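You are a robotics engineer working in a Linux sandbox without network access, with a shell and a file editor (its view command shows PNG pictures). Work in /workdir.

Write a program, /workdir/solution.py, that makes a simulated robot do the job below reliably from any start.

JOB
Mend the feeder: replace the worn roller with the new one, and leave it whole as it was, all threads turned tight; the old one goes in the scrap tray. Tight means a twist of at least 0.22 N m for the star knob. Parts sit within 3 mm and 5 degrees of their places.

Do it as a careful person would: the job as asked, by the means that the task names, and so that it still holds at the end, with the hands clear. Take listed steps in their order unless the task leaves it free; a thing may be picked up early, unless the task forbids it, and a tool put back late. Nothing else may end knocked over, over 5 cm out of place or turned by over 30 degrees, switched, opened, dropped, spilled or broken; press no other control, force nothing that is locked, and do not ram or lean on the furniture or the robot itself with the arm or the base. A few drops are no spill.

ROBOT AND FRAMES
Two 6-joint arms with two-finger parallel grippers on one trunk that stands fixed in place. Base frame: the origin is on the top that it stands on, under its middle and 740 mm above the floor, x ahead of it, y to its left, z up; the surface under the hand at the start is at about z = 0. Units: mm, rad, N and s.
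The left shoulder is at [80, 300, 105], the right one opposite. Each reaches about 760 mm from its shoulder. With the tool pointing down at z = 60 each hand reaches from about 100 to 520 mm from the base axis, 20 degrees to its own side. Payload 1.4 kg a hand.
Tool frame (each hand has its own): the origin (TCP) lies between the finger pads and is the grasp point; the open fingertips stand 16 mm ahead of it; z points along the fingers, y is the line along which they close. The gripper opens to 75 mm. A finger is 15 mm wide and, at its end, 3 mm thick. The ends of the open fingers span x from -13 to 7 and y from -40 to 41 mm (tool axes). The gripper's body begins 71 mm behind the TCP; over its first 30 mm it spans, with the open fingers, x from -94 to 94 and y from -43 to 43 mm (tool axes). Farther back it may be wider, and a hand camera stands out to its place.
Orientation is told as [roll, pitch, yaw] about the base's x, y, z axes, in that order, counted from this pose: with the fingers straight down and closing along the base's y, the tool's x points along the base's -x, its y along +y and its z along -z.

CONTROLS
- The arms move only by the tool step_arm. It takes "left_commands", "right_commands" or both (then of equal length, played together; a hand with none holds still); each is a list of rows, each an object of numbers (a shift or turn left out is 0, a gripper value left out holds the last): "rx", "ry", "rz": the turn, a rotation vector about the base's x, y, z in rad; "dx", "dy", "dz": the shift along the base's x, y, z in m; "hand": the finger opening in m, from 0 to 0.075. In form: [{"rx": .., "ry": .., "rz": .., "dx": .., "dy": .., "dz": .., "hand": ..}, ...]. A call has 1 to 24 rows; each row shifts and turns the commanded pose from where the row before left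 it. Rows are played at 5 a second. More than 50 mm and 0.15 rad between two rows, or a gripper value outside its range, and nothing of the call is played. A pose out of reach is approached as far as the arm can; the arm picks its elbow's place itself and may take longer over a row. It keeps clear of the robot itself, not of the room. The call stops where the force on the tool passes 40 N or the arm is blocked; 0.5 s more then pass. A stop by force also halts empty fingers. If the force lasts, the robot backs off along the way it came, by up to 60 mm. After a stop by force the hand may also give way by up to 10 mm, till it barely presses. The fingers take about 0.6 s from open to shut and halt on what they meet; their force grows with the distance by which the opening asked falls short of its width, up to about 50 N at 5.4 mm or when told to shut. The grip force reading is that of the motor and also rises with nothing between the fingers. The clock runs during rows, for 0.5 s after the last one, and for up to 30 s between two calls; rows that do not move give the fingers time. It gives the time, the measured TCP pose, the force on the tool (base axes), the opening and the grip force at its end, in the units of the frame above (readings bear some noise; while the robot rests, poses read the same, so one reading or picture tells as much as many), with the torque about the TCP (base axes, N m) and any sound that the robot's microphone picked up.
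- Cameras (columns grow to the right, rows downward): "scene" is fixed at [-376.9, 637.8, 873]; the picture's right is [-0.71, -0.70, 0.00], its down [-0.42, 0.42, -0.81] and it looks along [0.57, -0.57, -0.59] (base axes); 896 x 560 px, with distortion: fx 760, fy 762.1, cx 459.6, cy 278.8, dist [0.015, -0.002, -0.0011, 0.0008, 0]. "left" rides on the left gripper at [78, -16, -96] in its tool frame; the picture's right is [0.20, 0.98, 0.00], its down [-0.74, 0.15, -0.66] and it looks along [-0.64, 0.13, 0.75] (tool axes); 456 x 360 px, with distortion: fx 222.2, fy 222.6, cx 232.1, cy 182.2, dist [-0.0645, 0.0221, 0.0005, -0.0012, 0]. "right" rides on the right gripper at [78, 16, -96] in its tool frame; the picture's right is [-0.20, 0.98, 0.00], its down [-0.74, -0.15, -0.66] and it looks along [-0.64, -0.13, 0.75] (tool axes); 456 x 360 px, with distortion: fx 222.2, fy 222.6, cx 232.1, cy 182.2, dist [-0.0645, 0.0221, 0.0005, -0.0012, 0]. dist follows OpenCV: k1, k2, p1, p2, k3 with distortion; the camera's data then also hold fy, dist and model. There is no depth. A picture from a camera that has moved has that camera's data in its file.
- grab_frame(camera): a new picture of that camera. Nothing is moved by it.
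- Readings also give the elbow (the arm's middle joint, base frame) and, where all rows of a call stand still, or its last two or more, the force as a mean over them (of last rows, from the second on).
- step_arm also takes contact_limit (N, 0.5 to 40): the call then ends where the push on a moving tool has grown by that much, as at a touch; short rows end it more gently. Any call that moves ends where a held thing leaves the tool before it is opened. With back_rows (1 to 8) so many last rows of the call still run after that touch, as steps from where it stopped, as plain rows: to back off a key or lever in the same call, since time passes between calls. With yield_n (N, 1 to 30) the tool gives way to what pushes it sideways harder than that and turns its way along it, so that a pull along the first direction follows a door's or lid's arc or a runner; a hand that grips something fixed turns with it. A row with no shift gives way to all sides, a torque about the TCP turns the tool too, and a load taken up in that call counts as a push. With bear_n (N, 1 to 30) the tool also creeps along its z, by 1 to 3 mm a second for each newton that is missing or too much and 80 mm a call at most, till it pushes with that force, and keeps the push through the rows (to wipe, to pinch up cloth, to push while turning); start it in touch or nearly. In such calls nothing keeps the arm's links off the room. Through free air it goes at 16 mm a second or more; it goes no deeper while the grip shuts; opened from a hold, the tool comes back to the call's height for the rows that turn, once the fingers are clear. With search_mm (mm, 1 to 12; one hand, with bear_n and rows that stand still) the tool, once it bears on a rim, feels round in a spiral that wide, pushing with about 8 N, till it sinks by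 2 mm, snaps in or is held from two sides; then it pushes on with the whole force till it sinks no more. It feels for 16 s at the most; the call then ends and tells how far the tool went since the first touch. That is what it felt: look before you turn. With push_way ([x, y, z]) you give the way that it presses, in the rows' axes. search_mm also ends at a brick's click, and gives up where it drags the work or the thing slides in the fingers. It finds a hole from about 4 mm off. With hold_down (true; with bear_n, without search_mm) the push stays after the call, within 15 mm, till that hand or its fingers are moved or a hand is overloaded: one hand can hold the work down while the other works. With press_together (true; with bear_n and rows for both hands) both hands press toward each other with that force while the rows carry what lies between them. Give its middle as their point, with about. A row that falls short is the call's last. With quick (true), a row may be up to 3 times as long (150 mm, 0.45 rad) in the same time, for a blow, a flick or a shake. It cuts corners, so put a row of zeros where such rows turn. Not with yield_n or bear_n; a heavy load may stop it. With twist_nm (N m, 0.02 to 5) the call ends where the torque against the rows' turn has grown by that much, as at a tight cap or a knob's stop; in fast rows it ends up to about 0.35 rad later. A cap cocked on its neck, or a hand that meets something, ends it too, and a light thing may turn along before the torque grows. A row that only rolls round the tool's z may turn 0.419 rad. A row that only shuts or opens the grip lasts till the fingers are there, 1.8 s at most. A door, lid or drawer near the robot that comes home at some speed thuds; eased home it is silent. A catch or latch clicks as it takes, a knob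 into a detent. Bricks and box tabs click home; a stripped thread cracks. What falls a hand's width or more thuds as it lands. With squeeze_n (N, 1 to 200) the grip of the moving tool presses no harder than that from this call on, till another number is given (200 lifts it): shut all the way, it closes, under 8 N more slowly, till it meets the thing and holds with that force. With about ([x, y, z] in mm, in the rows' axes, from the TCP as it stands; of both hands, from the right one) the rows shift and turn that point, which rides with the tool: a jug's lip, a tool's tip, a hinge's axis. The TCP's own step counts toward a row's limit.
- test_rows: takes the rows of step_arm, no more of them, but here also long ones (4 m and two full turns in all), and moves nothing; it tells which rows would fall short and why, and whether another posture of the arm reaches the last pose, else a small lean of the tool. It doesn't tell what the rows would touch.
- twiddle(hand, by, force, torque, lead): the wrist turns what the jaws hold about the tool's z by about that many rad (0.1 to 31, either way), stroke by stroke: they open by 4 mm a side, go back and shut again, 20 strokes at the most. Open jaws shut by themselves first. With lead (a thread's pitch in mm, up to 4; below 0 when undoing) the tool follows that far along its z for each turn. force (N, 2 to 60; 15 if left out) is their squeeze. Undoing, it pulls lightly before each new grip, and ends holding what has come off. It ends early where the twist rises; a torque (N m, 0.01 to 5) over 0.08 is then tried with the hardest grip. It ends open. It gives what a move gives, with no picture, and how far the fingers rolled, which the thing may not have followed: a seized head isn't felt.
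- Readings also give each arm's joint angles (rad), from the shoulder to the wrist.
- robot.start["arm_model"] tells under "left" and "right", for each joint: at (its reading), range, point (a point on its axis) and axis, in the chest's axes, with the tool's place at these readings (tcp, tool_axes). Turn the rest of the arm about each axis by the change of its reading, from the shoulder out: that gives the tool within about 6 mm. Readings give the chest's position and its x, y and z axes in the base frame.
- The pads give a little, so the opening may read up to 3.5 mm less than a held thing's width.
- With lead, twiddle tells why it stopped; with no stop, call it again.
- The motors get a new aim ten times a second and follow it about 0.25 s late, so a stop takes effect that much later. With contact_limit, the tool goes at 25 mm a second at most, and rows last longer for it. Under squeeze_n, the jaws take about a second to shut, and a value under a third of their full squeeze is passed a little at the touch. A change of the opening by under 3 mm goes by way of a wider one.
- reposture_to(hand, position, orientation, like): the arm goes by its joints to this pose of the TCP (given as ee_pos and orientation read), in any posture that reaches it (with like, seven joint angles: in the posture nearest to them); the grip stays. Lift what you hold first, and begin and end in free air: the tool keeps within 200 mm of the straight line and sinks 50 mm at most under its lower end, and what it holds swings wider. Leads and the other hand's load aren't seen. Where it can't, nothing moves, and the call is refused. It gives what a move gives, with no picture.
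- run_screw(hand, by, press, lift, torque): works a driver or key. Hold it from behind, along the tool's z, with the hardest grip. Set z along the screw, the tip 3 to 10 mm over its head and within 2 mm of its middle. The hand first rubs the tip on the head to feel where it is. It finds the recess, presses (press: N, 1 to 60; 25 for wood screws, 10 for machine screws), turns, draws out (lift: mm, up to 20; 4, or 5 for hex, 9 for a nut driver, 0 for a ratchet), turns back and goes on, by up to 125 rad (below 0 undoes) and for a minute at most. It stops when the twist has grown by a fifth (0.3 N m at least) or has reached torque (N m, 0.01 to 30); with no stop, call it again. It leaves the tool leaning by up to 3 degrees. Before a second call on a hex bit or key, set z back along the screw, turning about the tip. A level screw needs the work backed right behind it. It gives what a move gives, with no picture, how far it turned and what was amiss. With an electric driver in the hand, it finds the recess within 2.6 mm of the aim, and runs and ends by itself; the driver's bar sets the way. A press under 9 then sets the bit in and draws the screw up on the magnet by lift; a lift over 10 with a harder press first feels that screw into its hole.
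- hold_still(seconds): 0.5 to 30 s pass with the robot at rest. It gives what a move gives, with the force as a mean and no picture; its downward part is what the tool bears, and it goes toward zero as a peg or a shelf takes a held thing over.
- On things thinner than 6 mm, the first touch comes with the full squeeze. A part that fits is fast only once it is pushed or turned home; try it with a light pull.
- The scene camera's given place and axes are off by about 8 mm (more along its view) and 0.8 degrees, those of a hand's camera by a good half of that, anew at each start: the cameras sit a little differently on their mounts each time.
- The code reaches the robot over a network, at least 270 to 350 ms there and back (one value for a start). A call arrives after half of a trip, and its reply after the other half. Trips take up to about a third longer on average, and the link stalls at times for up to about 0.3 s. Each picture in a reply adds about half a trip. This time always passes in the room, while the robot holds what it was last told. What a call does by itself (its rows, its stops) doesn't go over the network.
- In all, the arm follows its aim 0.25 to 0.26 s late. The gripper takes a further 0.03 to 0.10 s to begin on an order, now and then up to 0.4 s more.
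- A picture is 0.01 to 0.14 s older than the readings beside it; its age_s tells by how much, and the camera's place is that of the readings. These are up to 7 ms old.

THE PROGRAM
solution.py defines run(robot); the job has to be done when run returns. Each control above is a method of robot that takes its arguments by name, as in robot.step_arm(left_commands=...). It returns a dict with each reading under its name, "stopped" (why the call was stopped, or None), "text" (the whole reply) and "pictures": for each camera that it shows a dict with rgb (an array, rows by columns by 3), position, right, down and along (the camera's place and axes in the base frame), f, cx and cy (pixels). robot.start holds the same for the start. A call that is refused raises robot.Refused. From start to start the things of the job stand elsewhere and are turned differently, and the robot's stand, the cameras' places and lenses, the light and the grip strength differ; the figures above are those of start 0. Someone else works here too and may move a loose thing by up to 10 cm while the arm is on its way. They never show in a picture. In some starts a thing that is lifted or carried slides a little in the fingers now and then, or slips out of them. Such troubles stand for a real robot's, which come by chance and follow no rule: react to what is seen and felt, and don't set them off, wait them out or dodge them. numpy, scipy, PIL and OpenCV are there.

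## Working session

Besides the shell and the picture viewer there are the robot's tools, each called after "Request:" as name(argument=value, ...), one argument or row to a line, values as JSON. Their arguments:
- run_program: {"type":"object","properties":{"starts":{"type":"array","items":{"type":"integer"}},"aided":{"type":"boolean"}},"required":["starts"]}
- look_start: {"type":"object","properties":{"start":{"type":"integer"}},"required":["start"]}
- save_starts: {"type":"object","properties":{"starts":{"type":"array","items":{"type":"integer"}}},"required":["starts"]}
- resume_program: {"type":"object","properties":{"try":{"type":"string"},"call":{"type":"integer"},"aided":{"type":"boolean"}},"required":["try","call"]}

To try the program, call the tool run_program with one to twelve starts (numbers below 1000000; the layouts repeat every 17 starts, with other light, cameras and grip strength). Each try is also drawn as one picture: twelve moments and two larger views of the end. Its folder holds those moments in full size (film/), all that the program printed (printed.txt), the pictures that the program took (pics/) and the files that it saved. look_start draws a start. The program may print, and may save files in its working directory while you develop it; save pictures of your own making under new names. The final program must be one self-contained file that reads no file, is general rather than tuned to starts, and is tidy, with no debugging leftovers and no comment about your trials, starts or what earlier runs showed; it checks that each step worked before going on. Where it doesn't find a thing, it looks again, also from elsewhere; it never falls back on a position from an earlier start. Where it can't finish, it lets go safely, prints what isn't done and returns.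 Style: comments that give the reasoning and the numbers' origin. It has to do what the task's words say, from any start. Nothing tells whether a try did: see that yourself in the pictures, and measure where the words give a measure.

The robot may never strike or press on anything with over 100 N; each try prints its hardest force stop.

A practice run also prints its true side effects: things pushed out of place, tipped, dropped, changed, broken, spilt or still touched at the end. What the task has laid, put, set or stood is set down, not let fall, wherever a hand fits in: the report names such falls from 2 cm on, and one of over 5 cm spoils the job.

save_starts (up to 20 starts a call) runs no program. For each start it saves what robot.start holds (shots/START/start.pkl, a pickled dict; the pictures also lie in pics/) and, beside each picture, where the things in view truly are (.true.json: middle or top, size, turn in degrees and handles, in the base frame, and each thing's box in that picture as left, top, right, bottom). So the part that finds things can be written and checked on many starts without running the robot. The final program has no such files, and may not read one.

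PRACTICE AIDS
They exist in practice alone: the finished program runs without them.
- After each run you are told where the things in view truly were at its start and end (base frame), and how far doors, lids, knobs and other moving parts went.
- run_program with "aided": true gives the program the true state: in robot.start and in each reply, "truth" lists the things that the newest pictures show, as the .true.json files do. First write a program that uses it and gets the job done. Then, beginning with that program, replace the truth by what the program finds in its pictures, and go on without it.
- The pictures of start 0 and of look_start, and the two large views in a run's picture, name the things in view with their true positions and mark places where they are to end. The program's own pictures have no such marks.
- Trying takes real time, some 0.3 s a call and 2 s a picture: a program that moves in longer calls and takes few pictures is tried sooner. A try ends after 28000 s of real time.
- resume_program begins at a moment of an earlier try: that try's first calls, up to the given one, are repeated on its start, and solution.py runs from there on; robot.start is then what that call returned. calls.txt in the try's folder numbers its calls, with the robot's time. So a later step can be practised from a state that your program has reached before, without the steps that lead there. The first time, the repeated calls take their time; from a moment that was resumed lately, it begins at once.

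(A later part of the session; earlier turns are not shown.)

```bash
cd /workdir; cat dev/parts/85_knob.py dev/parts/90_job.py
```

```text
# ---------------------------------------------------------------- the star knobs

LOBE = np.pi / 3
# Openings (mm): clear of the lobes (38 across); 20 N on the flats between them (32.5 across); full force.
CLEAR, LIGHT, FIRM = 48, 30, 0
FAST, SLOW = np.radians(18), np.radians(7.5)      # a row's turn
TIGHT = 0.36      # N m over the wrist's own friction: the 0.22 that is asked for, and room for the reading's errors


class Winder:
    """Turns a knob on its stud with one hand, stroke by stroke. Yaws count from the arm's heading and
    stay within +-half; over 0 undoes. The hand follows the thread's pitch."""

    def __init__(self, arm, knob, lean, half):
        self.arm, self.knob, self.lean, self.half = arm, knob, lean, half
        self.heading, self.hold = arm.heading(knob.seat[:3, 3]), hold_on(KNOB, 0, lean)

    def knob_at(self, yaw, z):
        return upright(np.r_[self.knob.seat[:2, 3], z], self.heading + yaw)

    def height(self):
        return self.knob.T[2, 3]

    def yaw(self):
        return wrap(yaw_of(self.arm.true()) - self.heading)

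    def feasible(self):
        """The pads put up with 2 degrees of lean in a stroke; a knob that is put on does not."""
        return (self.arm.reaches(self.knob_at(0.45, STUD_TOP + 4) @ self.hold, 0.07) and
                all(self.arm.reaches(self.knob_at(yaw, THREAD_TOP) @ self.hold, spare=0.035)
                    for yaw in np.linspace(-self.half, self.half, 5)))

    def sweep(self, start, end, pace, width, pitch=0.0):
        count = int(np.ceil(abs(end - start) / pace - 0.05))
        return [(self.arm.as_read(self.knob_at(yaw, self.height() + pitch * (yaw - start) / (2 * np.pi)) @ self.hold), width)
                for yaw in np.linspace(start, end, max(count, 1) + 1)[1:]]

    def turned(self, start):
        """Books the turn that the knob has made with the fingers."""
        end = self.yaw()
        self.knob.T = self.knob_at(end, self.height() + PITCH * (end - start) / (2 * np.pi))

    def stroke(self, way, width, pace, **stop):
        """Opens, swings back to the farthest pair of flats, shuts and turns. False if it was stopped."""
        now, flats = self.yaw(), wrap(yaw_of(self.knob.T) - self.heading)
        start = flats - way * LOBE * np.floor((way * flats + self.half) / LOBE + 0.15)
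        back = self.sweep(now, start, np.radians(22.5), CLEAR)
        # The arm trails its rows by 0.25 s: two rows at rest let it arrive, two more let the fingers shut.
        regrip = self.sweep(now, now, pace, CLEAR) + back + back[-1:] * 2 + [(back[-1][0], width)] * 2
        turn = self.sweep(start, way * self.half, pace, width, PITCH)
        if len(regrip + turn) > 24:
            self.arm.drive(regrip, quick=True)
            regrip = []
        done = self.arm.drive(regrip + turn, quick=True, **stop)
        if self.arm.width() < 26:
            raise Trouble(f"the fingers missed the {self.knob.name}")
        self.turned(start)
        return done

    def pulls_off(self):
        """A pull of 16 mm, about 13 N: on the thread the hand rises by 1 or 2 mm, else nearly all the way."""
        before = self.arm.true()
        self.arm.press(shifted(before, 16 * UP), 8)
        if self.arm.true()[2, 3] - before[2, 3] > 5:
            return True
        self.arm.press(before, 16)
        return False

    def twist(self):
        return self.arm.get("ft_torque")[2]

    def wring(self, goal):
        """Goes on in steps of 5 degrees (about 0.1 N m each) till the twist reads the goal."""
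        start = yaw = self.yaw()
        while self.twist() < goal and yaw > max(-self.half - 0.3, start - 0.9):
            yaw -= np.radians(5)
            self.arm.drive(self.sweep(yaw, yaw, SLOW, FIRM) * 3)
        self.turned(start)
        return self.twist() >= goal


class Fitter(Handler):
    """Takes the knobs off and puts them on."""

    def winder(self, knob):
        """The nearest arm that can turn the knob, with the longest stroke and the least lean."""
        for arm in sorted(self.arms, key=lambda arm: arm.distance(knob.seat[:3, 3])):
            for half, lean in [(half, lean) for half in np.radians([90, 60, 30]) for lean in (0, 0.09, 0.17, 0.26, 0.35)]:
                winder = Winder(arm, knob, lean, half)
                if winder.feasible():
                    if arm.calibrated:
                        return winder
                    self.calibrate(arm)      # its reach is known only then
                    return self.winder(knob)
        raise Trouble(f"no hand can turn the {knob.name}")

    def sight_knob(self, winder):
        """Finds how the lobes stand, and how high the knob is on its stud."""
        arm, knob = winder.arm, winder.knob
        view, others, best = self.look(arm), self.bench.things(knob) + arm.items(), (0.3, knob.T)
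        for turn in (0, LOBE / 3, -LOBE / 3):
            trial = Item(knob.name, knob.solids, knob.T @ upright((0, 0, 0), turn))
            fit = refine(view, trial, others, (5, 4, 3, 2), shift=0.5, rise=1.0, turn=0.3)
            best = max(best, (fit.share, trial.T), key=lambda found: found[0])
        knob.T = winder.knob_at(yaw_of(best[1]) - winder.heading, knob.T[2, 3])
        return best[1][2, 3]

    def straddle(self, winder, way):
        """Brings the open fingers down beside the knob, at the start of a stroke."""
        goal = winder.knob_at(-way * (winder.half - 0.3), winder.height()) @ winder.hold
        self.travel(winder.arm, goal, CLEAR + 6)
        self.look(winder.arm)
        self.lower(winder.arm, goal)
        self.sight_knob(winder)
        self.steer(winder.arm, goal, 1.2)

    def wind(self, winder, way, width, pace, **stop):
        done = winder.stroke(way, width, pace, **stop)
        if winder.arm.width() > 33.8:      # the pads lie on the lobes, so the knob's turn is not the hand's
            self.sight_knob(winder)
        return done

    def unscrew(self, knob):
        """Ends with the knob in the hand. From 0.6 turns before the thread's end each stroke ends in a pull."""
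        winder = self.winder(knob)
        arm, per_stroke = winder.arm, PITCH * winder.half / np.pi
        self.straddle(winder, 1)
        self.wind(winder, 1, FIRM, 1.6 * SLOW)
        while winder.height() < THREAD_TOP + 4 * PITCH:
            near_end = winder.height() + per_stroke > THREAD_TOP - 1.0 * PITCH
            self.wind(winder, 1, FIRM if near_end else LIGHT, FAST)
            in_hand, width = inv(arm.true()) @ knob.T, arm.width()
            if near_end and winder.pulls_off():
                arm.hold(knob, pose(in_hand[:3, :3], inv(winder.hold)[:3, 3]), width)
                self.look(arm)
                return
        raise Trouble(f"the {knob.name} does not come off")

    def start_thread(self, winder):
        """Sets the held knob on the stud and turns it in under a light push, till a pull cannot lift it."""
        arm, knob = winder.arm, winder.knob
        _, T = self.carry(arm, [self.stud(winder)])
        for attempt in range(3):
            self.line_up(arm, T)
            pushed = shifted(T, (THREAD_TOP - 5 - T[2, 3]) * UP)
            arm.press(pushed @ inv(arm.in_hand), 3)
            if attempt:
                self.feel_around(arm, pushed)
            start = winder.yaw()
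            arm.drive([(arm.as_read(pushed @ upright((0, 0, 0), -turn) @ inv(arm.in_hand)), None)
                       for turn in np.arange(SLOW, start + winder.half + 0.01, SLOW)], twist_nm=0.25)
            self.check_grip(arm)
            if not winder.pulls_off():
                arm.held, knob.state = None, "seated"
                knob.T = winder.knob_at(yaw_of(knob.T) - winder.heading,
                                        THREAD_TOP - 0.4 + PITCH * (winder.yaw() - start) / (2 * np.pi))
                return
            self.travel(arm, T @ inv(arm.in_hand))
        raise Trouble(f"the {knob.name} does not take the thread")

    @staticmethod
    def stud(winder):
        return Target(winder.knob.seat[:3, 3], winder.heading + 0.45 + LOBE * np.arange(6), guided=STUD_TOP + 4)

    def screw_on(self, knob):
        winder = self.winder(knob)
        arm, per_stroke, friction = winder.arm, PITCH * winder.half / np.pi, [0.07]
        if knob.state == "seated":
            self.straddle(winder, -1)
        else:
            self.fetch(knob, lambda arm: [self.stud(winder)], [arm], [winder.lean])
            self.start_thread(winder)
        while winder.height() > KNOB_SEAT - 3 * PITCH:
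            # A fast stroke would overrun the stop on torque, so the last 0.3 turns and more are slow.
            if winder.height() - per_stroke > KNOB_SEAT + 0.3 * PITCH:
                free = self.wind(winder, -1, LIGHT, FAST, twist_nm=0.3)
            else:
                free = self.wind(winder, -1, FIRM, SLOW, twist_nm=0.2)
            if free and winder.twist() < np.median(friction) + 0.2:
                friction.append(winder.twist())
            elif winder.wring(np.median(friction) + TIGHT):
                arm.press(arm.true())
                arm.grip(CLEAR + 6)
                knob.T = shifted(knob.T, max(KNOB_SEAT - winder.height(), 0) * UP)
                if max(winder.height(), self.sight_knob(winder)) < KNOB_SEAT + 2:
                    return
                self.unscrew(knob)
                raise Trouble(f"the {knob.name} jammed before it met the bar")
        raise Trouble(f"the {knob.name} does not get tight")


# ---------------------------------------------------------------- the job

class Job(Fitter):

    def __init__(self, robot):
        super().__init__(robot)
        self.new, self.tray = Part("new roller", ROLLER, stops=ROLLER_STOPS), Part("scrap tray", TRAY)
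        self.worn = self.collar = None

    def survey(self):
        """Finds the feeder, its worn roller, the new one, the tray, and the bare bench between them."""
        bench = self.bench
        if bench.frame is None:
            self.find_feeder()
        arm = min(self.arms, key=lambda arm: arm.distance(bench.frame.T[:3, 3]))
        arm.doubt_feeder(bench.frame.T, 0.06)
        views = self.calibrate(arm)
        shaft = self.worn_shaft(views)
        # The scene camera put the feeder up to 40 mm off. The arm has measured by how much.
        motion = arm.shed_error()
        bench.set_feeder(motion @ bench.frame.T)
        self.collar, self.new.seat = bench.collars[shaft], bench.rollers[shaft].seat
        self.worn = bench.parts[shaft] = Part("worn roller", WORN, self.new.seat, ROLLER_STOPS)
        bench.parts += [self.new, self.tray]
        for view in views:
            view.T = motion @ view.T
            for item in view.robot:
                item.T = motion @ item.T
        views += [self.scene(), self.trued(self.first_views["scene"])]
        for view in views:
            bench.note(view, close=False)
        for part in (self.new, self.tray):
            if part.state == "lost":
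                self.search(part, views)

    def worn_shaft(self, views):
        """The sound rollers are blue; the worn one is not."""
        blue = [[] for _ in SHAFTS]
        for view in views:
            pixels, _ = cells(view, 2)
            _, seen, pairs = cast(view, self.bench.things() + view.robot, pixels)
            for values, roller in zip(blue, self.bench.rollers):
                values += list(suits(sample(view.colour, pixels[seen == pairs.index((roller, roller.solids[0]))]), "blue"))
        shares = np.array([np.mean(values) if len(values) > 20 else np.nan for values in blue])
        if (shares < 0.3).sum() != 1:
            raise Trouble("the worn roller cannot be told from the others")
        return int(np.nanargmin(shares))

    def holder(self):
        return next((arm for arm in self.arms if arm.held), None)

    def take_off(self, part):
        """Off the feeder and onto a free place of the bench. What falls on the way is picked up again."""
        for _ in range(8):
            if part.state == "lost":
                self.search(part)
            elif part.state == "held":
                self.park(self.holder())
            elif part.state == "seated" and part.kind is KNOB:
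                self.unscrew(part)
            elif part.state == "seated" or part.fallen:
                self.fetch(part, lambda arm: self.parking(part, [arm]))
            else:
                return
        raise Trouble(f"the {part.name} does not stay where it is put")

    def in_tray(self, _arm=None):
        """Places on the tray's floor that leave room for the fingers, the middle first."""
        return [Target(apply(self.tray.T, [x, y, TRAY_FLOOR])) for x, y in ((0, 0), (18, 18), (18, -18), (-18, 18), (-18, -18))]

    def scrapped(self):
        return (self.worn.state == self.tray.state == "loose"
                and np.abs(apply(inv(self.tray.T), self.worn.middle())[:2]).max() < 50)

    def scrap(self, part):
        for thing in (self.tray, part):
            if thing.state == "lost":
                self.search(thing)
        if self.scrapped():
            return
        arm = self.fetch(part, self.in_tray)
        for _ in range(4):
            _, T = self.carry(arm, self.in_tray())
            was = self.tray.T
            if self.track(self.tray, self.look(arm)):
                self.put(arm, shifted(T, (self.tray.T - was)[:3, 3] * [1, 1, 0]))
                break
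        if not self.scrapped():
            raise Trouble("the worn roller is not seen in the tray")

    def put_on(self, part):
        if part.state == "lost":
            self.search(part)
        if part.kind is KNOB:
            self.screw_on(part)
        elif not part.home():
            self.insert(self.fetch(part, lambda arm: [seat_of(part)]))

    def let_loose(self):
        """After a trouble: notes what has left the fingers, and opens those that are shut on something fixed."""
        for arm in self.arms:
            try:
                if arm.held:
                    self.check_grip(arm)
            except Trouble as trouble:
                print(trouble)
            if not arm.held and arm.width() < 70 and (arm.width() < 5 or arm.get("finger_force") > 5):
                arm.press(arm.true())
                arm.grip(max(arm.width() + 18, CLEAR))

    def see_through(self, step, *parts):
        """Each step goes on from whatever state it finds, so after a trouble it is simply begun again."""
        for tries_left in range(5, -1, -1):
            try:
                return step(*parts)
            except (Trouble, ArithmeticError, ValueError, cv2.error) as trouble:      # the last three: a fit without data
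                print(trouble)
                self.let_loose()
                if not tries_left:
                    raise Trouble(trouble) from None

    def withdraw(self):
        """Sets down what is still held and takes the hands away."""
        if self.holder():
            self.see_through(lambda: self.holder() and self.park(self.holder()))
        if self.working:
            self.see_through(self.rest, self.working)

    def steps(self):
        knobs, bar = self.bench.knobs[::-1], self.bench.bar
        steps = [(f"take off the {part.name}", self.take_off, part) for part in knobs + [bar, self.collar]]
        steps.append(("put the worn roller in the scrap tray", self.scrap, self.worn))
        return steps + [(f"put on the {part.name}", self.put_on, part) for part in [self.new, self.collar, bar] + knobs[::-1]]


def run(robot):
    job, left = Job(robot), [("mend the feeder", None, None)]
    try:
        job.see_through(job.survey)
        left = job.steps()
        while left:
            job.see_through(*left[0][1:])
            print("done:", left.pop(0)[0])
    except Trouble as trouble:
        print(f"giving up, as {trouble}; not done:", ", ".join(text for text, _, _ in left))
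    try:
        job.withdraw()
    except Trouble as trouble:
        print("the hands are not clear:", trouble)
```

```bash
cd /workdir; cat dev/lib.py dev/wrap.py dev/dev.sh dev/many.sh dev/many2.sh dev/build.py dev/ed.py
```

```text
import glob,time,pickle,json,sys
sys.path.insert(0,'/workdir/dev')
for _f in sorted(glob.glob('/workdir/dev/parts/*.py')): exec(compile(open(_f).read(),_f,'exec'))
from mont import *
np.set_printoptions(precision=2,suppress=True,linewidth=200)
_bench={}
def mkview(pic,key=None):
    v=View(pic); raw=log_colour(v.rgb); b=bench_colour(v,raw)
    if b is None: b=_bench[key]
    _bench[key]=b; v.colour=(raw-b).astype(np.float32); v.bench=b; return v
def thing(truth,name,near=None):
    c=[t for t in truth if t['name']==name and 'centre' in t]
    if near is not None: c.sort(key=lambda t:np.linalg.norm(np.array(t['centre'])[:2]-np.array(near)[:2]))
    return c[0] if c else None
def draw(v,targets,items,k=1,gamma=0.7):
    a=cv2.resize((255*(v.rgb/255.)**gamma).astype('uint8'),None,fx=k,fy=k,interpolation=cv2.INTER_CUBIC)
    e=visible_edges(v,targets,items,2.5) if targets else None
    if e is not None:
        off,found=find_edges(v,e[1],e[2],e[3],2)
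        for u,g in zip(e[1],found&(np.abs(off)<1)): cv2.circle(a,tuple(((u+0.5)*k-0.5).round().astype(int).tolist()),0 if k<3 else 1,(0,255,0) if g else (255,0,0),-1)
    return a
LAY={0:((370,-50),(387,272),(395,-341)),1:((370,50),(203,98),(246,-147)),2:((370,300),(324,503),(226,122)),3:((270,300),(126,509),(193,38)),4:((320,250),(202,508),(166,39)),5:((370,50),(357,286),(206,-167)),6:((370,250),(350,496),(300,-91)),7:((370,50),(242,107),(255,-141)),8:((320,300),(211,426),(223,20)),9:((320,300),(134,441),(155,48)),10:((370,50),(354,341),(209,-226)),11:((320,200),(255,461),(275,-47)),12:((320,250),(201,410),(319,-23)),13:((370,150),(215,49),(223,-136)),14:((370,50),(273,200),(416,-234)),15:((370,150),(196,204),(293,-160)),16:((370,200),(230,330),(264,-119))}
def load(run):
    f=open(f'/workdir/runs/{run}/log.pkl','rb'); L=[]
    try:
        while True: L.append(pickle.load(f))
    except EOFError: pass
    pic=None
    for e in L:
        if e['what']=='call' and e['name']=='grab_frame': pic=e['reply']['pictures']; tr=e['reply'].get('truth')
        if e['what']=='look': e['pic']=pic[e['side']]; e['truth']=tr
    return L
def look_at(L,n):
    e=[e for e in L if e['what']=='look' and e['n']==n][0]; v=mkview(e['pic'],e['side']); v.T=e['T']
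    items=[Item('feeder',FRAME,e['frame'])]+[Item('held' if st=='held' else nm,globals()[k].solids,T) for nm,k,st,T in e['parts'] if st!='lost']
    return e,v,items,gripper_items(e['tool'],e['width'])
def calls(L,a,b):
    for e in L:
        if e['what']=='call' and a<=e['n']<=b and e['name']=='step_arm':
            k=e['args']; h='left' if 'left_commands' in k else 'right'; rows=k[h+'_commands']; r=e['reply']
            print(e['n'],h,len(rows),{x:y for x,y in k.items() if 'comm' not in x},'d',np.round([1000*sum(w.get(x,0) for w in rows) for x in('dx','dy','dz')],1),'rz%.0f'%np.degrees(sum(w.get('rz',0) for w in rows)),
                  '->',r[h+'_ee_pos'],np.degrees(r[h+'_orientation']).round(1),'F',r[h+'_contact_force'],'M',r[h+'_ft_torque'],'w',r[h+'_width'],(r['stopped'] or '')[:40])
def state(run,n):
    "the job as the wrapper pickled it, without a robot"
    KINDS={k:v for k,v in globals().items() if isinstance(v,Kind)}
    SH={**KINDS,**{k+'.solids':v.solids for k,v in KINDS.items()},'FRAME':FRAME,'robot':None}
    class Un(pickle.Unpickler):
        def persistent_load(s,k): return SH[k]
        def find_class(s,m,k): return globals()[k] if m=='sol' else super().find_class(m,k)
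    SH['first']=Un(open(f'/workdir/runs/{run}/first.pkl','rb')).load()
    job=Job.__new__(Job); job.__dict__.update(Un(open(f'/workdir/runs/{run}/state_{n}.pkl','rb')).load()[1]); return job
def view_at(job,L,n):
    "picture n of the log, as the job would have had it"
    c=[e for e in L if e['what']=='call' and e['n']<=n]; job.link.reading=[e for e in c if e['name']!='grab_frame'][-1]['reply']
    cam=c[-1]['args']['camera']; v=job.link.view(cam,c[-1]['reply']['pictures'][cam])
    if cam=='scene': v.robot=job.own_parts(); return job.trued(v)
    e=[e for e in L if e['what']=='look' and e['n']==n][0]; a=job.arms[cam=='right']; a.errors=e['errors']; a.last_fix=a.read(); v.T=e['T']; v.robot=job.own_parts(); return v
# development wrapper: runs the parts with tracing and logs.  solution.py:  RESUME=None; exec(open('/workdir/dev/wrap.py').read())
import sys,types,glob,time,pickle,builtins,traceback,os
S=types.ModuleType('sol'); sys.modules['sol']=S; G=S.__dict__
for _f in sorted(glob.glob('/workdir/dev/parts/*.py')): exec(compile(open(_f).read(),_f,'exec'),G)
G['time']=time; exec(open('/workdir/dev/spy.py').read(),G)
np=S.np; np.set_printoptions(precision=2,suppress=True,linewidth=200)
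KINDS={n:v for n,v in G.items() if isinstance(v,S.Kind)}
SHARED={**KINDS,**{n+'.solids':k.solids for n,k in KINDS.items()},'FRAME':S.FRAME}
class Rec:
    def __init__(s,robot): s.r=robot; s.Refused=robot.Refused; s.start=robot.start; s.n=0; s.t=robot.start.get('t',0); s.log=open('log.pkl','wb'); s.truth=robot.start.get('truth')
    def put(s,**e): pickle.dump(dict(e,n=s.n,t=s.t),s.log); s.log.flush()
    def __getattr__(s,name):
        def f(**k):
            r=getattr(s.r,name)(**k); s.n+=1; s.t=r.get('t',s.t); s.truth=r.get('truth',s.truth)
            s.put(what='call',name=name,args=k,reply={a:b for a,b in r.items() if a!='pictures' or name=='grab_frame'})
            if r.get('stopped'): G['print']('   STOP',r['stopped'])
            snd=[l for l in r.get('text','').split('\n') if 'sound' in l.lower() or 'heard' in l.lower()]
            if snd: G['print']('   SOUND',snd)
            return r
        return f
def kname(k): return next(n for n,v in KINDS.items() if v is k)
def run(robot):
    rec=Rec(robot); out=open('trace.txt','w')
    def pr(*a):
        line=f'{rec.t:.0f} #{rec.n} '+' '.join(map(str,a)); out.write(line+'\n'); out.flush()
        if not str(a[0]).startswith(' '): builtins.print(line)
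    G['print']=pr; SHARED['robot']=rec
    rec.put(what='start',start=robot.start)
    _look=S.Scout.look
    def look(self,arm,rough=False):
        before=arm.true(); v=_look(self,arm,rough); sh,tu=S.gap(before,arm.true())
        rec.put(what='look',side=arm.side,T=v.T,fixed=v.fixed,tool=arm.true(),mount=arm.mount,width=arm.width(),errors=arm.errors,frame=self.bench.frame.T,held=arm.held and arm.held.name,in_hand=arm.in_hand,
                parts=[(p.name,kname(p.kind),p.state,p.T) for p in self.bench.parts])
        pr('     look',arm.side,'fixed' if v.fixed else 'NOT FIXED','%.2f/%d'%G.get('last_fit',(0,0)),'moved',sh.round(1),np.degrees(tu).round(1),
           *(['held %.2f'%G.get('held_fit',-1),S.twist_of(arm.in_hand@S.inv(arm.taken_as),S.GRIP_POINT)*[1,1,1,57,57,57]] if arm.held else []))
        return v
    S.Scout.look=look
    _align=S.align
    def align(*a,**k):
        f=_align(*a,**k)
        if k.get('camera'): G['last_fit']=(f.share,f.count)
        if a[1] and a[1][0].name=='held' and len(a[5])==5: G['held_fit']=f.share
        return f
    G['align']=align
    ids={id(v):n for n,v in SHARED.items()}
    class Pk(pickle.Pickler):
        def persistent_id(s,o): return ids.get(id(o))
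    class Un(pickle.Unpickler):
        def persistent_load(s,n): return SHARED[n]
    _see=S.Job.see_through
    def see(self,step,*parts):
        if step.__name__ in('take_off','scrap','put_on'):
            if id(self.first_views) not in ids: pickle.dump(self.first_views,open('first.pkl','wb')); ids[id(self.first_views)]='first'
            k=[s[1:] for s in _steps(self)].index((step,*parts)); Pk(open(f'state_{rec.n}.pkl','wb')).dump((k,self.__dict__)); pr('  STATE',k,'call',rec.n)
        return _see(self,step,*parts)
    _steps=S.Job.steps; S.Job.see_through=see
    if RESUME:
        SHARED['first']=pickle.load(open(os.path.dirname(RESUME)+'/first.pkl','rb'))
        k,d=Un(open(RESUME,'rb')).load()
        S.Job.__init__=lambda self,robot: self.__dict__.update(d); S.Job.survey=lambda self:None; S.Job.steps=lambda self:_steps(self)[k:STOP]
    t=time.time()
    try: S.run(rec)
    except Exception: pr(traceback.format_exc())
    pr('END real %.0f cpu %.0f'%(time.time()-t,time.process_time()))
#!/bin/bash
# dev.sh [RESUME] [STOP] [FAULT]: makes solution.py the tracing wrapper
printf 'RESUME, STOP, FAULT = %s, %s, %s\nexec(open("/workdir/dev/wrap.py").read())\n' "${1:-None}" "${2:-None}" "${3:-None}" > /workdir/solution.py
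#!/bin/bash
# many.sh "layouts" seed troubles pitch
mkdir -p /tmp/mk
for l in $1; do echo "$l $2 ${3:-n}${4:+ $4}"; done | V=1 xargs -P2 -L1 sh -c 'python3 /workdir/dev/mock.py "$@" > /tmp/mk/$1_$2.txt 2>&1' _
for l in $1; do grep -E 'MOCK|RESULT|Error|^[0-9]+ [a-z]' /tmp/mk/${l}_$2.txt | grep -v done: | tail -n ${N:-10} | cut -c1-200; done
#!/bin/bash
# many2.sh tag "layouts" seed troubles pitch : one core, logs in /tmp/mk/tag_N.txt
for l in $2; do V=1 nice -n 15 python3 /workdir/dev/mock.py $l $3 ${4:-n} $5 > /tmp/mk/$1_$l.txt 2>&1; done
import glob,re
text=open('/workdir/dev/head.txt').read()+'\n\n\n'.join(open(f).read().strip('\n') for f in sorted(glob.glob('/workdir/dev/parts/*.py')))+'\n'
compile(text,'solution.py','exec'); open('/workdir/solution.py','w').write(text); print(text.count('\n'),'lines')
P='/workdir/dev/parts/'
import glob
def sub(f,a,b):
    f=glob.glob(P+f+'*.py')[0]; s=open(f).read(); assert s.count(a)==1,(f,a,s.count(a)); open(f,'w').write(s.replace(a,b))
def between(f,a,z,b):
    "replaces from a up to (not including) z"
    f=glob.glob(P+f+'*.py')[0]; s=open(f).read(); assert s.count(a)==1,(f,a,s.count(a)); i=s.index(a); j=s.index(z,i+1) if z else len(s); open(f,'w').write(s[:i]+b+s[j:])
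```

```bash
cd /workdir; cat dev/mock.py; cat dev/t_find.py
```

```text
# usage: mock.py layout seed [troubles: m(ove) s(lide) d(rop)] [pitch deg]
import os
os.environ['OMP_NUM_THREADS']=os.environ['OPENBLAS_NUM_THREADS']='1'
exec(open('/workdir/dev/lib.py').read())
cv2.setNumThreads(1)
COL=dict(bench=0,green=-.35,blue=-.5,red=-.4,black=-1.4,alu=.2,steel=-.3,white=.3,worn=-.5,brass=-.3)
def rgb_of(m):
    a,b=np.array(MATERIALS[m][2:4])+[0.2,-0.26]; g=4.95+COL[m]-(a+b)/3
    return np.exp([g+a,g,g+b])-8
def mockfingers(T,w,mir):
    it=[Item('hand',[block([-85,-60,-95],[10,60,-66],'black')],T)]
    for s in (-1,1): it.append(Item('hand',MF[(s,mir)],T@pose(None,[0,s*w/2,0])))
    return it
MF={}
for mir in (0,1):
  for s in (-1,1):
    L=FINGER_LINES[-s if mir else s]*[1,-1 if mir else 1,1]
    MF[(s,mir)]=[Solid([L[1],L[2],L[3],L[4],[6,0,-12.5],[-32,s*1.2,-12.5]],'black'),Solid([L[0],L[1],[6,0,-12.5],[-32,s*1.2,-12.5],L[5],[6,s*2,-60],[-59,s*20,-50]],'black')]
class Obj(Item):
    def __init__(s,name,kind,T): super().__init__(name,kind.solids,T); s.kind=kind; s.turns=None; s.on=None
class MArm: pass
class Mock:
    class Refused(Exception): pass
    def __init__(s,lay,seed,tr='',pitch=None):
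        s.rng=rng=np.random.default_rng(seed*100+lay); s.st=st=pickle.load(open(f'/workdir/shots/{lay}/start.pkl','rb')); s.t=0; s.calls=0; s.pics=0; s.tr=tr; s.said=set(); s.mock_time=0
        f,n,t=LAY[lay]; s.F=F=upright([*f,0]); s.frame=Item('frame',FRAME,F)
        s.objs=[Obj('worn' if i==1 else 'roller',WORN if i==1 else ROLLER,F@q) for i,q in enumerate(ROLLER_SEATS)]+[Obj('collar%d'%i,COLLAR,F@q) for i,q in enumerate(COLLAR_SEATS)]+[Obj('bar',BAR,F@BAR_SEATS[0])]+[Obj('knob%d'%i,KNOB,F@q@upright([0,0,0],rng.uniform(0,1))) for i,q in enumerate(KNOB_SEATS)]
        for o in s.objs:
            o.on=o.T[:2,3].copy()
            if o.kind is KNOB: o.turns=-0.04
        s.objs+=[Obj('new',ROLLER,upright([*n,0])),Obj('tray',TRAY,upright([*t,0],rng.uniform(0,6)))]
        d=rng.uniform(72,170); s.leaf=Item('leaflet',[Solid([[x,y,z] for y in(-210,210) for x,z in((d,0),(d+140,265),(d+190,0))],'white')],F)
        s.feet=Item('feet',[rod(45,0,90,'black',(60,y),sides=12) for y in(-300,300)]+[rod(45,0,45,'steel',(0,0),sides=12)],np.eye(4))
        s.arms={}
        class L: reading=st
        for h in('left','right'):
            a=MArm(); m=Arm(L,h); a.m=m; a.h=h
            e=rng.normal(size=len(m.SPREAD))*np.array([.003,.03,.03,.05,2,2,1,.01,.01]+[.6]*3+[.003]*3+[.004]*3+[0]*6)
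            if pitch is not None: e[1]=np.radians(pitch)
            m.errors=e; a.cmd=m.read(); a.q=m.joints(); a.qf=a.q.copy(); a.read=m.read(); a.true=m.as_true(a.read,a.q); a.w=a.wc=75.; a.held=None; a.force=np.zeros(3); a.mz=0
            a.mount=twist_pose(np.r_[rng.normal(size=3)*2.5,rng.normal(size=3)*.003],m.mount[:3,3])@m.mount; s.arms[h]=a
        g=View(st['pictures']['scene']).given; s.scene=twist_pose(np.r_[rng.normal(size=3)*5,rng.normal(size=3)*.008],g[:3,3])@g
        s.rays={c:unit(View(p).rays(cells(View(p),1)[0])).astype(np.float32) for c,p in st['pictures'].items()}
        s.start=s.reading(); s.start['arm_model']=st['arm_model']; s.start['chest position']=st['chest position']; s.start['pictures']={c:s.picture(c) for c in s.rays}
        s.move_left=2 if 'm' in tr else 0; s.drop_at=int(os.environ.get('DROP',rng.integers(1,11))) if 'd' in tr else -1; s.lifts=0
    def say(s,*a):
        k=' '.join(map(str,a[:3]))
        if k not in s.said: s.said.add(k); print('   MOCK t=%.0f'%s.t,*a)
    def picture(s,c):
        t0=time.time(); p=dict(s.st['pictures'][c]); items=[s.frame,s.leaf,s.feet]+s.objs
        if c=='scene': T=s.scene
        else:
            a=s.arms[c]; T=a.true@a.mount; g=a.read@a.m.mount; p.update(position=g[:3,3],right=g[:3,0],down=g[:3,1],along=g[:3,2])
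        for a in s.arms.values(): items=items+mockfingers(a.true,a.w,a.h=='right')
        v=View(p); v.T=T; H,W=v.height,v.width; rays=(s.rays[c]@T[:3,:3].T.astype(np.float32)).reshape(H,W,3); o=T[:3,3]
        depth=np.where(rays[...,2]<-.05,-o[2]/np.minimum(rays[...,2],-.05),1e5); im=np.where((depth<2500)[...,None],rgb_of('bench'),rgb_of('steel')).astype(np.float32)
        for it in items:
            lo=apply(inv(it.T),o); M=inv(T)@it.T
            for so in it.solids:
                L=apply(M,so.points)
                if L[:,2].max()<5: continue
                if L[:,2].min()<5: x0,y0,x1,y1=0,0,W,H
                else:
                    px=L[:,:2]/L[:,2:]*v.K[0,0]+v.K[:2,2]; m=3+0.09*np.abs(px-v.K[:2,2]).max()*(c!='scene')+(c=='scene')*3; x0,y0=np.clip(px.min(0)-m,0,[W,H]).astype(int); x1,y1=np.clip(px.max(0)+m+1,0,[W,H]).astype(int)
                if x1<=x0 or y1<=y0: continue
                d=so.hit(lo,rays[y0:y1,x0:x1].reshape(-1,3)@it.T[:3,:3]).reshape(y1-y0,x1-x0); m=d<depth[y0:y1,x0:x1]
                depth[y0:y1,x0:x1][m]=d[m]; im[y0:y1,x0:x1][m]=rgb_of(so.material)
        im=cv2.GaussianBlur(im,(0,0),0.7); im+=s.rng.standard_normal(im.shape,dtype=np.float32)*1.5; p['rgb']=np.clip(im,0,255).astype(np.uint8); s.pics+=1; s.mock_time+=time.time()-t0
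        return p
    def grab_frame(s,camera): s.t+=0.55; s.calls+=1; return dict(stopped=None,text='',pictures={camera:s.picture(camera)})
    def reading(s,stopped=None,text=''):
        r=dict(t=round(s.t,1),stopped=stopped,text=text)
        for h,a in s.arms.items():
            q=np.zeros(7); q[a.m.chain.used]=a.q
            r.update({h+'_ee_pos':a.read[:3,3].round(1),h+'_orientation':Rotation.from_matrix(a.read[:3,:3]@TOOL_DOWN).as_euler('xyz').round(3),h+'_width':round(a.w,1),h+'_finger_force':min(50,9*max(a.w-a.wc,0)),h+'_joint angles':q.round(3),h+'_contact_force':a.force,h+'_ft_torque':[0,0,a.mz+0.07+s.rng.normal()*.03]})
        return r
    def support(s,o,T):
        "lowest allowed underside height for o at T, and its axis if guided"
        if tilt_of(T)<0.2 and o.kind is not TRAY:
            pins=STUDS if o.kind is KNOB else (0,) if o.kind is BAR else SHAFTS
            for y in pins:
                c=apply(s.F,[0,y,0])[:2]; e=np.linalg.norm(T[:2,3]-c)+(115*abs(wrap(yaw_of(T)-yaw_of(s.F)-np.pi/2,np.pi)) if o.kind is BAR else 0)
                if e<12 or o.on is not None and np.allclose(o.on,c):
                    top=108 if o.kind in(KNOB,BAR) else 95.5
                    if (o.on is not None or e<1.5 and tilt_of(T)<.05):
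                        z=105 if o.kind is KNOB else 83 if o.kind is BAR else max([22]+[p.T[2,3]+p.kind.size[2]-.4*(p.kind is not COLLAR) for p in s.objs if p is not o and p.kind in(ROLLER,WORN,COLLAR) and p.on is not None and np.allclose(p.on,c) and p.T[2,3]<T[2,3]+8])
                        return z,c,top
                    return top,None,top
        tr=s.objs[-1]; z=4 if np.abs(apply(inv(tr.T),T[:3,3])[:2]).max()<65 else 0
        l=apply(inv(s.F),apply(T,o.kind.middle))
        if abs(l[0])<50 and abs(l[1])<145: z=16.3
        return z+T[2,3]-apply(T,o.kind.skin)[:,2].min(),None,0
    def settle(s,a):
        m=a.m; q=m.chain.solve(a.cmd,a.q)
        if m.chain.room(q)<0: return False
        a.qf=np.clip(a.qf,q-m.PLAY*1.1,q+m.PLAY*1.1); free=m.chain.forward(a.qf)[0]; T=m.as_true(free,a.qf); T0=T.copy(); o=a.held; a.mz=0
        if o is not None:
            P=T@a.rel
            if o.turns is not None:
                d=wrap(yaw_of(P)-yaw_of(o.T)); nt=o.turns+d/2/np.pi; back=0
                if nt<0 and d<=2e-3: a.mz=-nt*360*0.022
                o.turns=nt; a.on_turn=d; o.T=upright([*o.on,97+1.25*max(nt,0)+0.4*(nt>1)],yaw_of(P)); T=shifted(T,o.T[:3,3]-P[:3,3])
                if nt>6.03: o.turns=None; o.free_yaw=0
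                if a.mz>0.9: s.say('overtight',o.name,a.mz)
            else:
                z,c,top=s.support(o,P)
                if P[2,3]<z: T=shifted(T,(z-P[2,3])*UP)
                zz=max(z,P[2,3])
                if c is not None and zz<top: o.on=c; T=shifted(T,np.r_[c-P[:2,3],0]*max(0,1-0.5/max(np.linalg.norm(c-P[:2,3]),1e-6)))
                else: o.on=None
                d=wrap(yaw_of(T@a.rel)-yaw_of(o.T)); o.T=T@a.rel
                if o.kind is KNOB and o.on is not None and zz<=105.05 and d<0:
                    o.free_yaw=getattr(o,'free_yaw',0)+d
                    if o.free_yaw<-.4: o.turns=6.0; o.free_yaw=0
        low=apply(T,np.vstack([MF[(k,a.h=='right')][0].points+[0,k*a.w/2,0] for k in(-1,1)]))[:,2].min()
        if low<0: T=shifted(T,-low*UP); s.say('tips','on','bench',round(low,1))
        if o is not None and o.turns is None: o.T=T@a.rel
        a.true=T; a.force=(T-T0)[:3,3]*.8; a.read=shifted(free,(T-T0)[:3,3]); a.q=m.chain.solve(a.read,a.qf)
        if a.q is None: a.q=a.qf
        return True
    def collide(s,a):
        pts=[('hand',apply(a.true,a.m.skin(a.w)))]
        if a.held is not None and a.held.on is None: pts.append((a.held.name,apply(a.held.T,a.held.kind.skin)))
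        if pts[0][1][:,2].min()<-3: s.say('COLLISION','hand','bench',pts[0][1][:,2].min().round(1))
        for nm,P in pts:
            lo,hi=P.min(0),P.max(0)
            for it in [s.frame,s.leaf,s.feet]+s.objs:
                if it is a.held: continue
                L=None
                for so in it.solids:
                    c=apply(it.T,so.middle)
                    if np.linalg.norm(np.maximum(np.maximum(lo-c,c-hi),0))>so.radius: continue
                    if L is None: L=apply(inv(it.T),P)
                    n=L[np.linalg.norm(L-so.middle,axis=1)<so.radius]
                    if len(n) and (pen:=-(n@so.planes[:,:3].T+so.planes[:,3]).max(1).min())>2.2: s.say('COLLISION',nm,it.name,round(pen,1),a.true[:3,3])
    def fingers(s,a):
        if a.held is not None and a.wc>a.w+1:
            o=a.held; a.held=None; s.release(o)
        if a.held is None:
            if a.wc<a.w:
                for o in s.objs:
                    L=apply(inv(a.true)@o.T,o.kind.skin); c=apply(inv(a.true)@o.T,o.kind.middle)
                    if abs(c[0])<14 and abs(c[1])<12 and -12<c[2]<28 and np.ptp(L[:,1])>a.wc:
                        w=np.ptp(L[:,1]); 
                        if o.kind is KNOB and tilt_of(o.T)<.2:
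                            d=wrap(yaw_of(a.true)-yaw_of(o.T),np.pi/3)
                            if abs(d)<.2:
                                o.T=o.T@upright([0,0,0],d); w=32.6
                                if o.turns is not None: o.turns+=d/2/np.pi
                        if o.kind is BAR: o.T=o.T@upright([0,0,0],wrap(yaw_of(a.true)-yaw_of(o.T),np.pi)); w=32
                        if np.hypot(c[0],c[1])>3.5 and tilt_of(o.T)<.2 and tilt_of(a.true@pose(TOOL_DOWN))<.1: s.say('grip off',o.name,c)
                        a.held=o; a.rel=shifted(inv(a.true)@o.T,[0,-c[1],0]); a.w=w-.4; a.z0=a.true[2,3]; a.counted=False; return
            a.w=max(a.wc,0)
    def release(s,o,drop=False):
        if o.turns is not None: return
        T=o.T; t=tilt_of(T)
        if o.on is None:
            rests=o.kind.rests+([r@twist_pose(np.r_[0,0,0,np.pi,0,0],o.kind.middle) for r in o.kind.rests[:1]] if o.kind is not KNOB else [])
            r=min(rests,key=lambda r:abs(tilt_of(r)-t)); c=apply(T,o.kind.middle); low=apply(T,o.kind.skin)[:,2].min()
            yaw=yaw_of(T) if tilt_of(r)<.1 else np.arctan2(T[1,2],T[0,2])+np.pi/2
            if drop:
                r=o.kind.rests[s.rng.integers(len(o.kind.rests))]; yaw+=s.rng.normal()*(.2 if o.kind is BAR else 2)
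                for k in range(999):
                    c2=c+np.r_[s.rng.normal(size=2)*(30+k),0]; P=apply(upright(c2*[1,1,0],yaw)@r,o.kind.skin); l=apply(inv(s.F),P)
                    free=all(np.linalg.norm((P-p.T[:3,3])[:,:2],axis=1).min()>p.kind.size[0]*.7+5 for p in s.objs if p is not o and p.on is None) and np.linalg.norm(P[:,None,:2]-[[60,300],[60,-300],[0,0]],axis=2).min()>70
                    if not((l[:,0]>-55)&(abs(l[:,1])<150)).any() and l[:,0].max()<40 and free: break
                    if o.kind is not BAR and abs(l[:,0].mean())<42 and abs(l[:,1].mean())<125 and all(np.linalg.norm(l[:,:2].mean(0)-[0,y])>rr+o.kind.size[0]*.6 for y,rr in((-115,11),(115,11),(-60,25),(0,25),(60,25))): break
                c=c2
            elif low>8: s.say('FALL',o.name,low)
            T=upright(c*[1,1,0],yaw)@r
        else: T=upright(T[:3,3],yaw_of(T))
        o.T=shifted(T,(s.support(o,T)[0]-T[2,3])*UP)
    def trouble(s,a):
        o=a.held
        if o is not None and o.turns is None and (o.on is None or o.kind is not KNOB) and a.true[2,3]>a.z0+12:
            if not a.counted: a.counted=True; s.lifts+=1
            if s.lifts==s.drop_at and s.rng.random()<(.15 if o.on is None else .06): a.held=None; a.w=a.wc; s.drop_at=-1; s.release(o,True); print('   MOCK drop',o.name,o.T[:3,3],np.degrees(tilt_of(o.T))); return True
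            if 's' in s.tr and o.on is None and s.rng.random()<.012:
                tw=np.r_[s.rng.normal()*2,0,abs(s.rng.normal())*2,0,s.rng.normal()*.06,0]; a.rel=twist_pose(tw,GRIP_POINT)@a.rel; print('   MOCK slide',o.name,tw)
        if s.move_left and s.t>60:
            for o in s.objs:
                if o.on is None and all(b.held is not o for b in s.arms.values()) and 90<np.linalg.norm((a.true-o.T)[:2,3])<130 and s.rng.random()<.02 and not(o.name in('tray','worn') and s.objs[1].on is None and s.objs[1] is not a.held):
                    for k in range(99):
                        d=np.r_[s.rng.uniform(-70,70,2),0]; P=apply(o.T,o.kind.skin)+d; l=apply(inv(s.F),P)
                        if not((l[:,0]>-70)&(abs(l[:,1])<165)).any() and l[:,0].max()<40 and all(np.linalg.norm((P[:,None]-apply(p.T,p.kind.skin)[::7])[...,:2],axis=2).min()>25 for p in s.objs if p is not o and p.on is None) and not(a.held is not None and a.held.kind is BAR): o.T=shifted(o.T,d); s.move_left-=1; print('   MOCK moved',o.name,d); return
    def step_arm(s,left_commands=None,right_commands=None,quick=False,contact_limit=None,twist_nm=None):
        t0=time.time(); s.calls+=1; s.t+=.85; a=s.arms['left' if left_commands else 'right']; rows=left_commands or right_commands; k=3 if quick else 1; stop=None; text=''
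        assert 1<=len(rows)<=24
        f0=np.linalg.norm(a.force); m0=a.mz
        for r in rows:
            d=np.array([r.get(x,0) for x in('dx','dy','dz')])*1000; w=np.array([r.get(x,0) for x in('rx','ry','rz')])
            assert np.linalg.norm(d)<=50*k and np.linalg.norm(w)<=.15*k and 0<=r.get('hand',0)<=.075
            s.t+=max(.2,np.linalg.norm(d)/25 if contact_limit else 0)+(.4 if len(rows)==1 and 'hand' in r else 0)
            if 'hand' in r: a.wc=r['hand']*1000; s.fingers(a)
            a.cmd=pose(rot(w)@a.cmd[:3,:3],a.cmd[:3,3]+d)
            if not s.settle(a): text='out of reach'; s.say('OUT','of','reach',a.cmd[:3,3])
            s.collide(a)
            if s.trouble(a): stop='thing left'
            f=np.linalg.norm(a.force)
            if f>40 or contact_limit and f-f0>contact_limit: stop='force'; print('   MOCK force stop',a.force,a.true[:3,3])
            if twist_nm and a.mz-m0>twist_nm: stop='twist'; a.cmd=pose(rot((a.mz/0.022/57.3)*UP)@a.read[:3,:3],a.read[:3,3]); s.settle(a); break
            if stop or text: a.cmd=a.read; s.settle(a); break
        s.mock_time+=time.time()-t0
        return s.reading(stop,text)
    def verdict(s):
        o={p.name:p for p in s.objs}; bad=[]
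        for n,seat in (('new',ROLLER_SEATS[1]),('collar1',COLLAR_SEATS[1]),('bar',BAR_SEATS[0]),('knob0',KNOB_SEATS[0]),('knob1',KNOB_SEATS[1])):
            if np.linalg.norm((o[n].T-s.F@seat)[:3,3])>2: bad.append(n)
        if o['bar'].T[:3,0]@(s.F@BAR_SEATS[0])[:3,0]<0: bad.append('bar turned')
        if np.abs(apply(inv(o['tray'].T),o['worn'].T[:3,3])[:2]).max()>45: bad.append('worn')
        tq=[round(float(-(o[k].turns or 0)*360*.022),2) for k in('knob0','knob1')]
        return ('FAIL',bad) if bad or min(tq)<.22 else 'OK',tq
if __name__=='__main__':
    A=sys.argv; m=Mock(int(A[1]),int(A[2]),A[3] if len(A)>3 else '',float(A[4]) if len(A)>4 else None); t=time.time()
    if os.environ.get('V'): exec(open('/workdir/dev/spy.py').read())
    _p=print
    def print(*a):
        if not(a and a[0]=='done:') or os.environ.get('V'): _p('%.0f'%m.t,*a,flush=True)
    run(m); _p('RESULT',A[1:],m.verdict(),'sim %.0f calls %d pics %d cpu %.0f (mock %.0f)'%(m.t,m.calls,m.pics,time.time()-t-m.mock_time,m.mock_time))
exec(open('/workdir/dev/lib.py').read())
for s in range(17):
    st=pickle.load(open(f'shots/{s}/start.pkl','rb')); v=mkview(st['pictures']['scene']); others=[]; out=[]
    for kind,tr,least in ((FEEDER,LAY[s][0],0.15),(ROLLER,LAY[s][1],0.4),(TRAY,LAY[s][2],0.4)):
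        t=time.time(); T=find(v,kind,others,least=least); t=time.time()-t
        if T is None: out.append(f'none {t:.1f}s'); continue
        out.append(f'{(apply(T,kind.middle)[:2]-tr).round()} y{np.degrees(yaw_of(T)):.0f} t{np.degrees(tilt_of(T)):.0f} {np.round(judge(v,kind,T,others),2)} {t:.1f}s'); others.append(Item('x',kind.solids,T))
    print(s,v.T[:3,3].round(),' | '.join(out))
```

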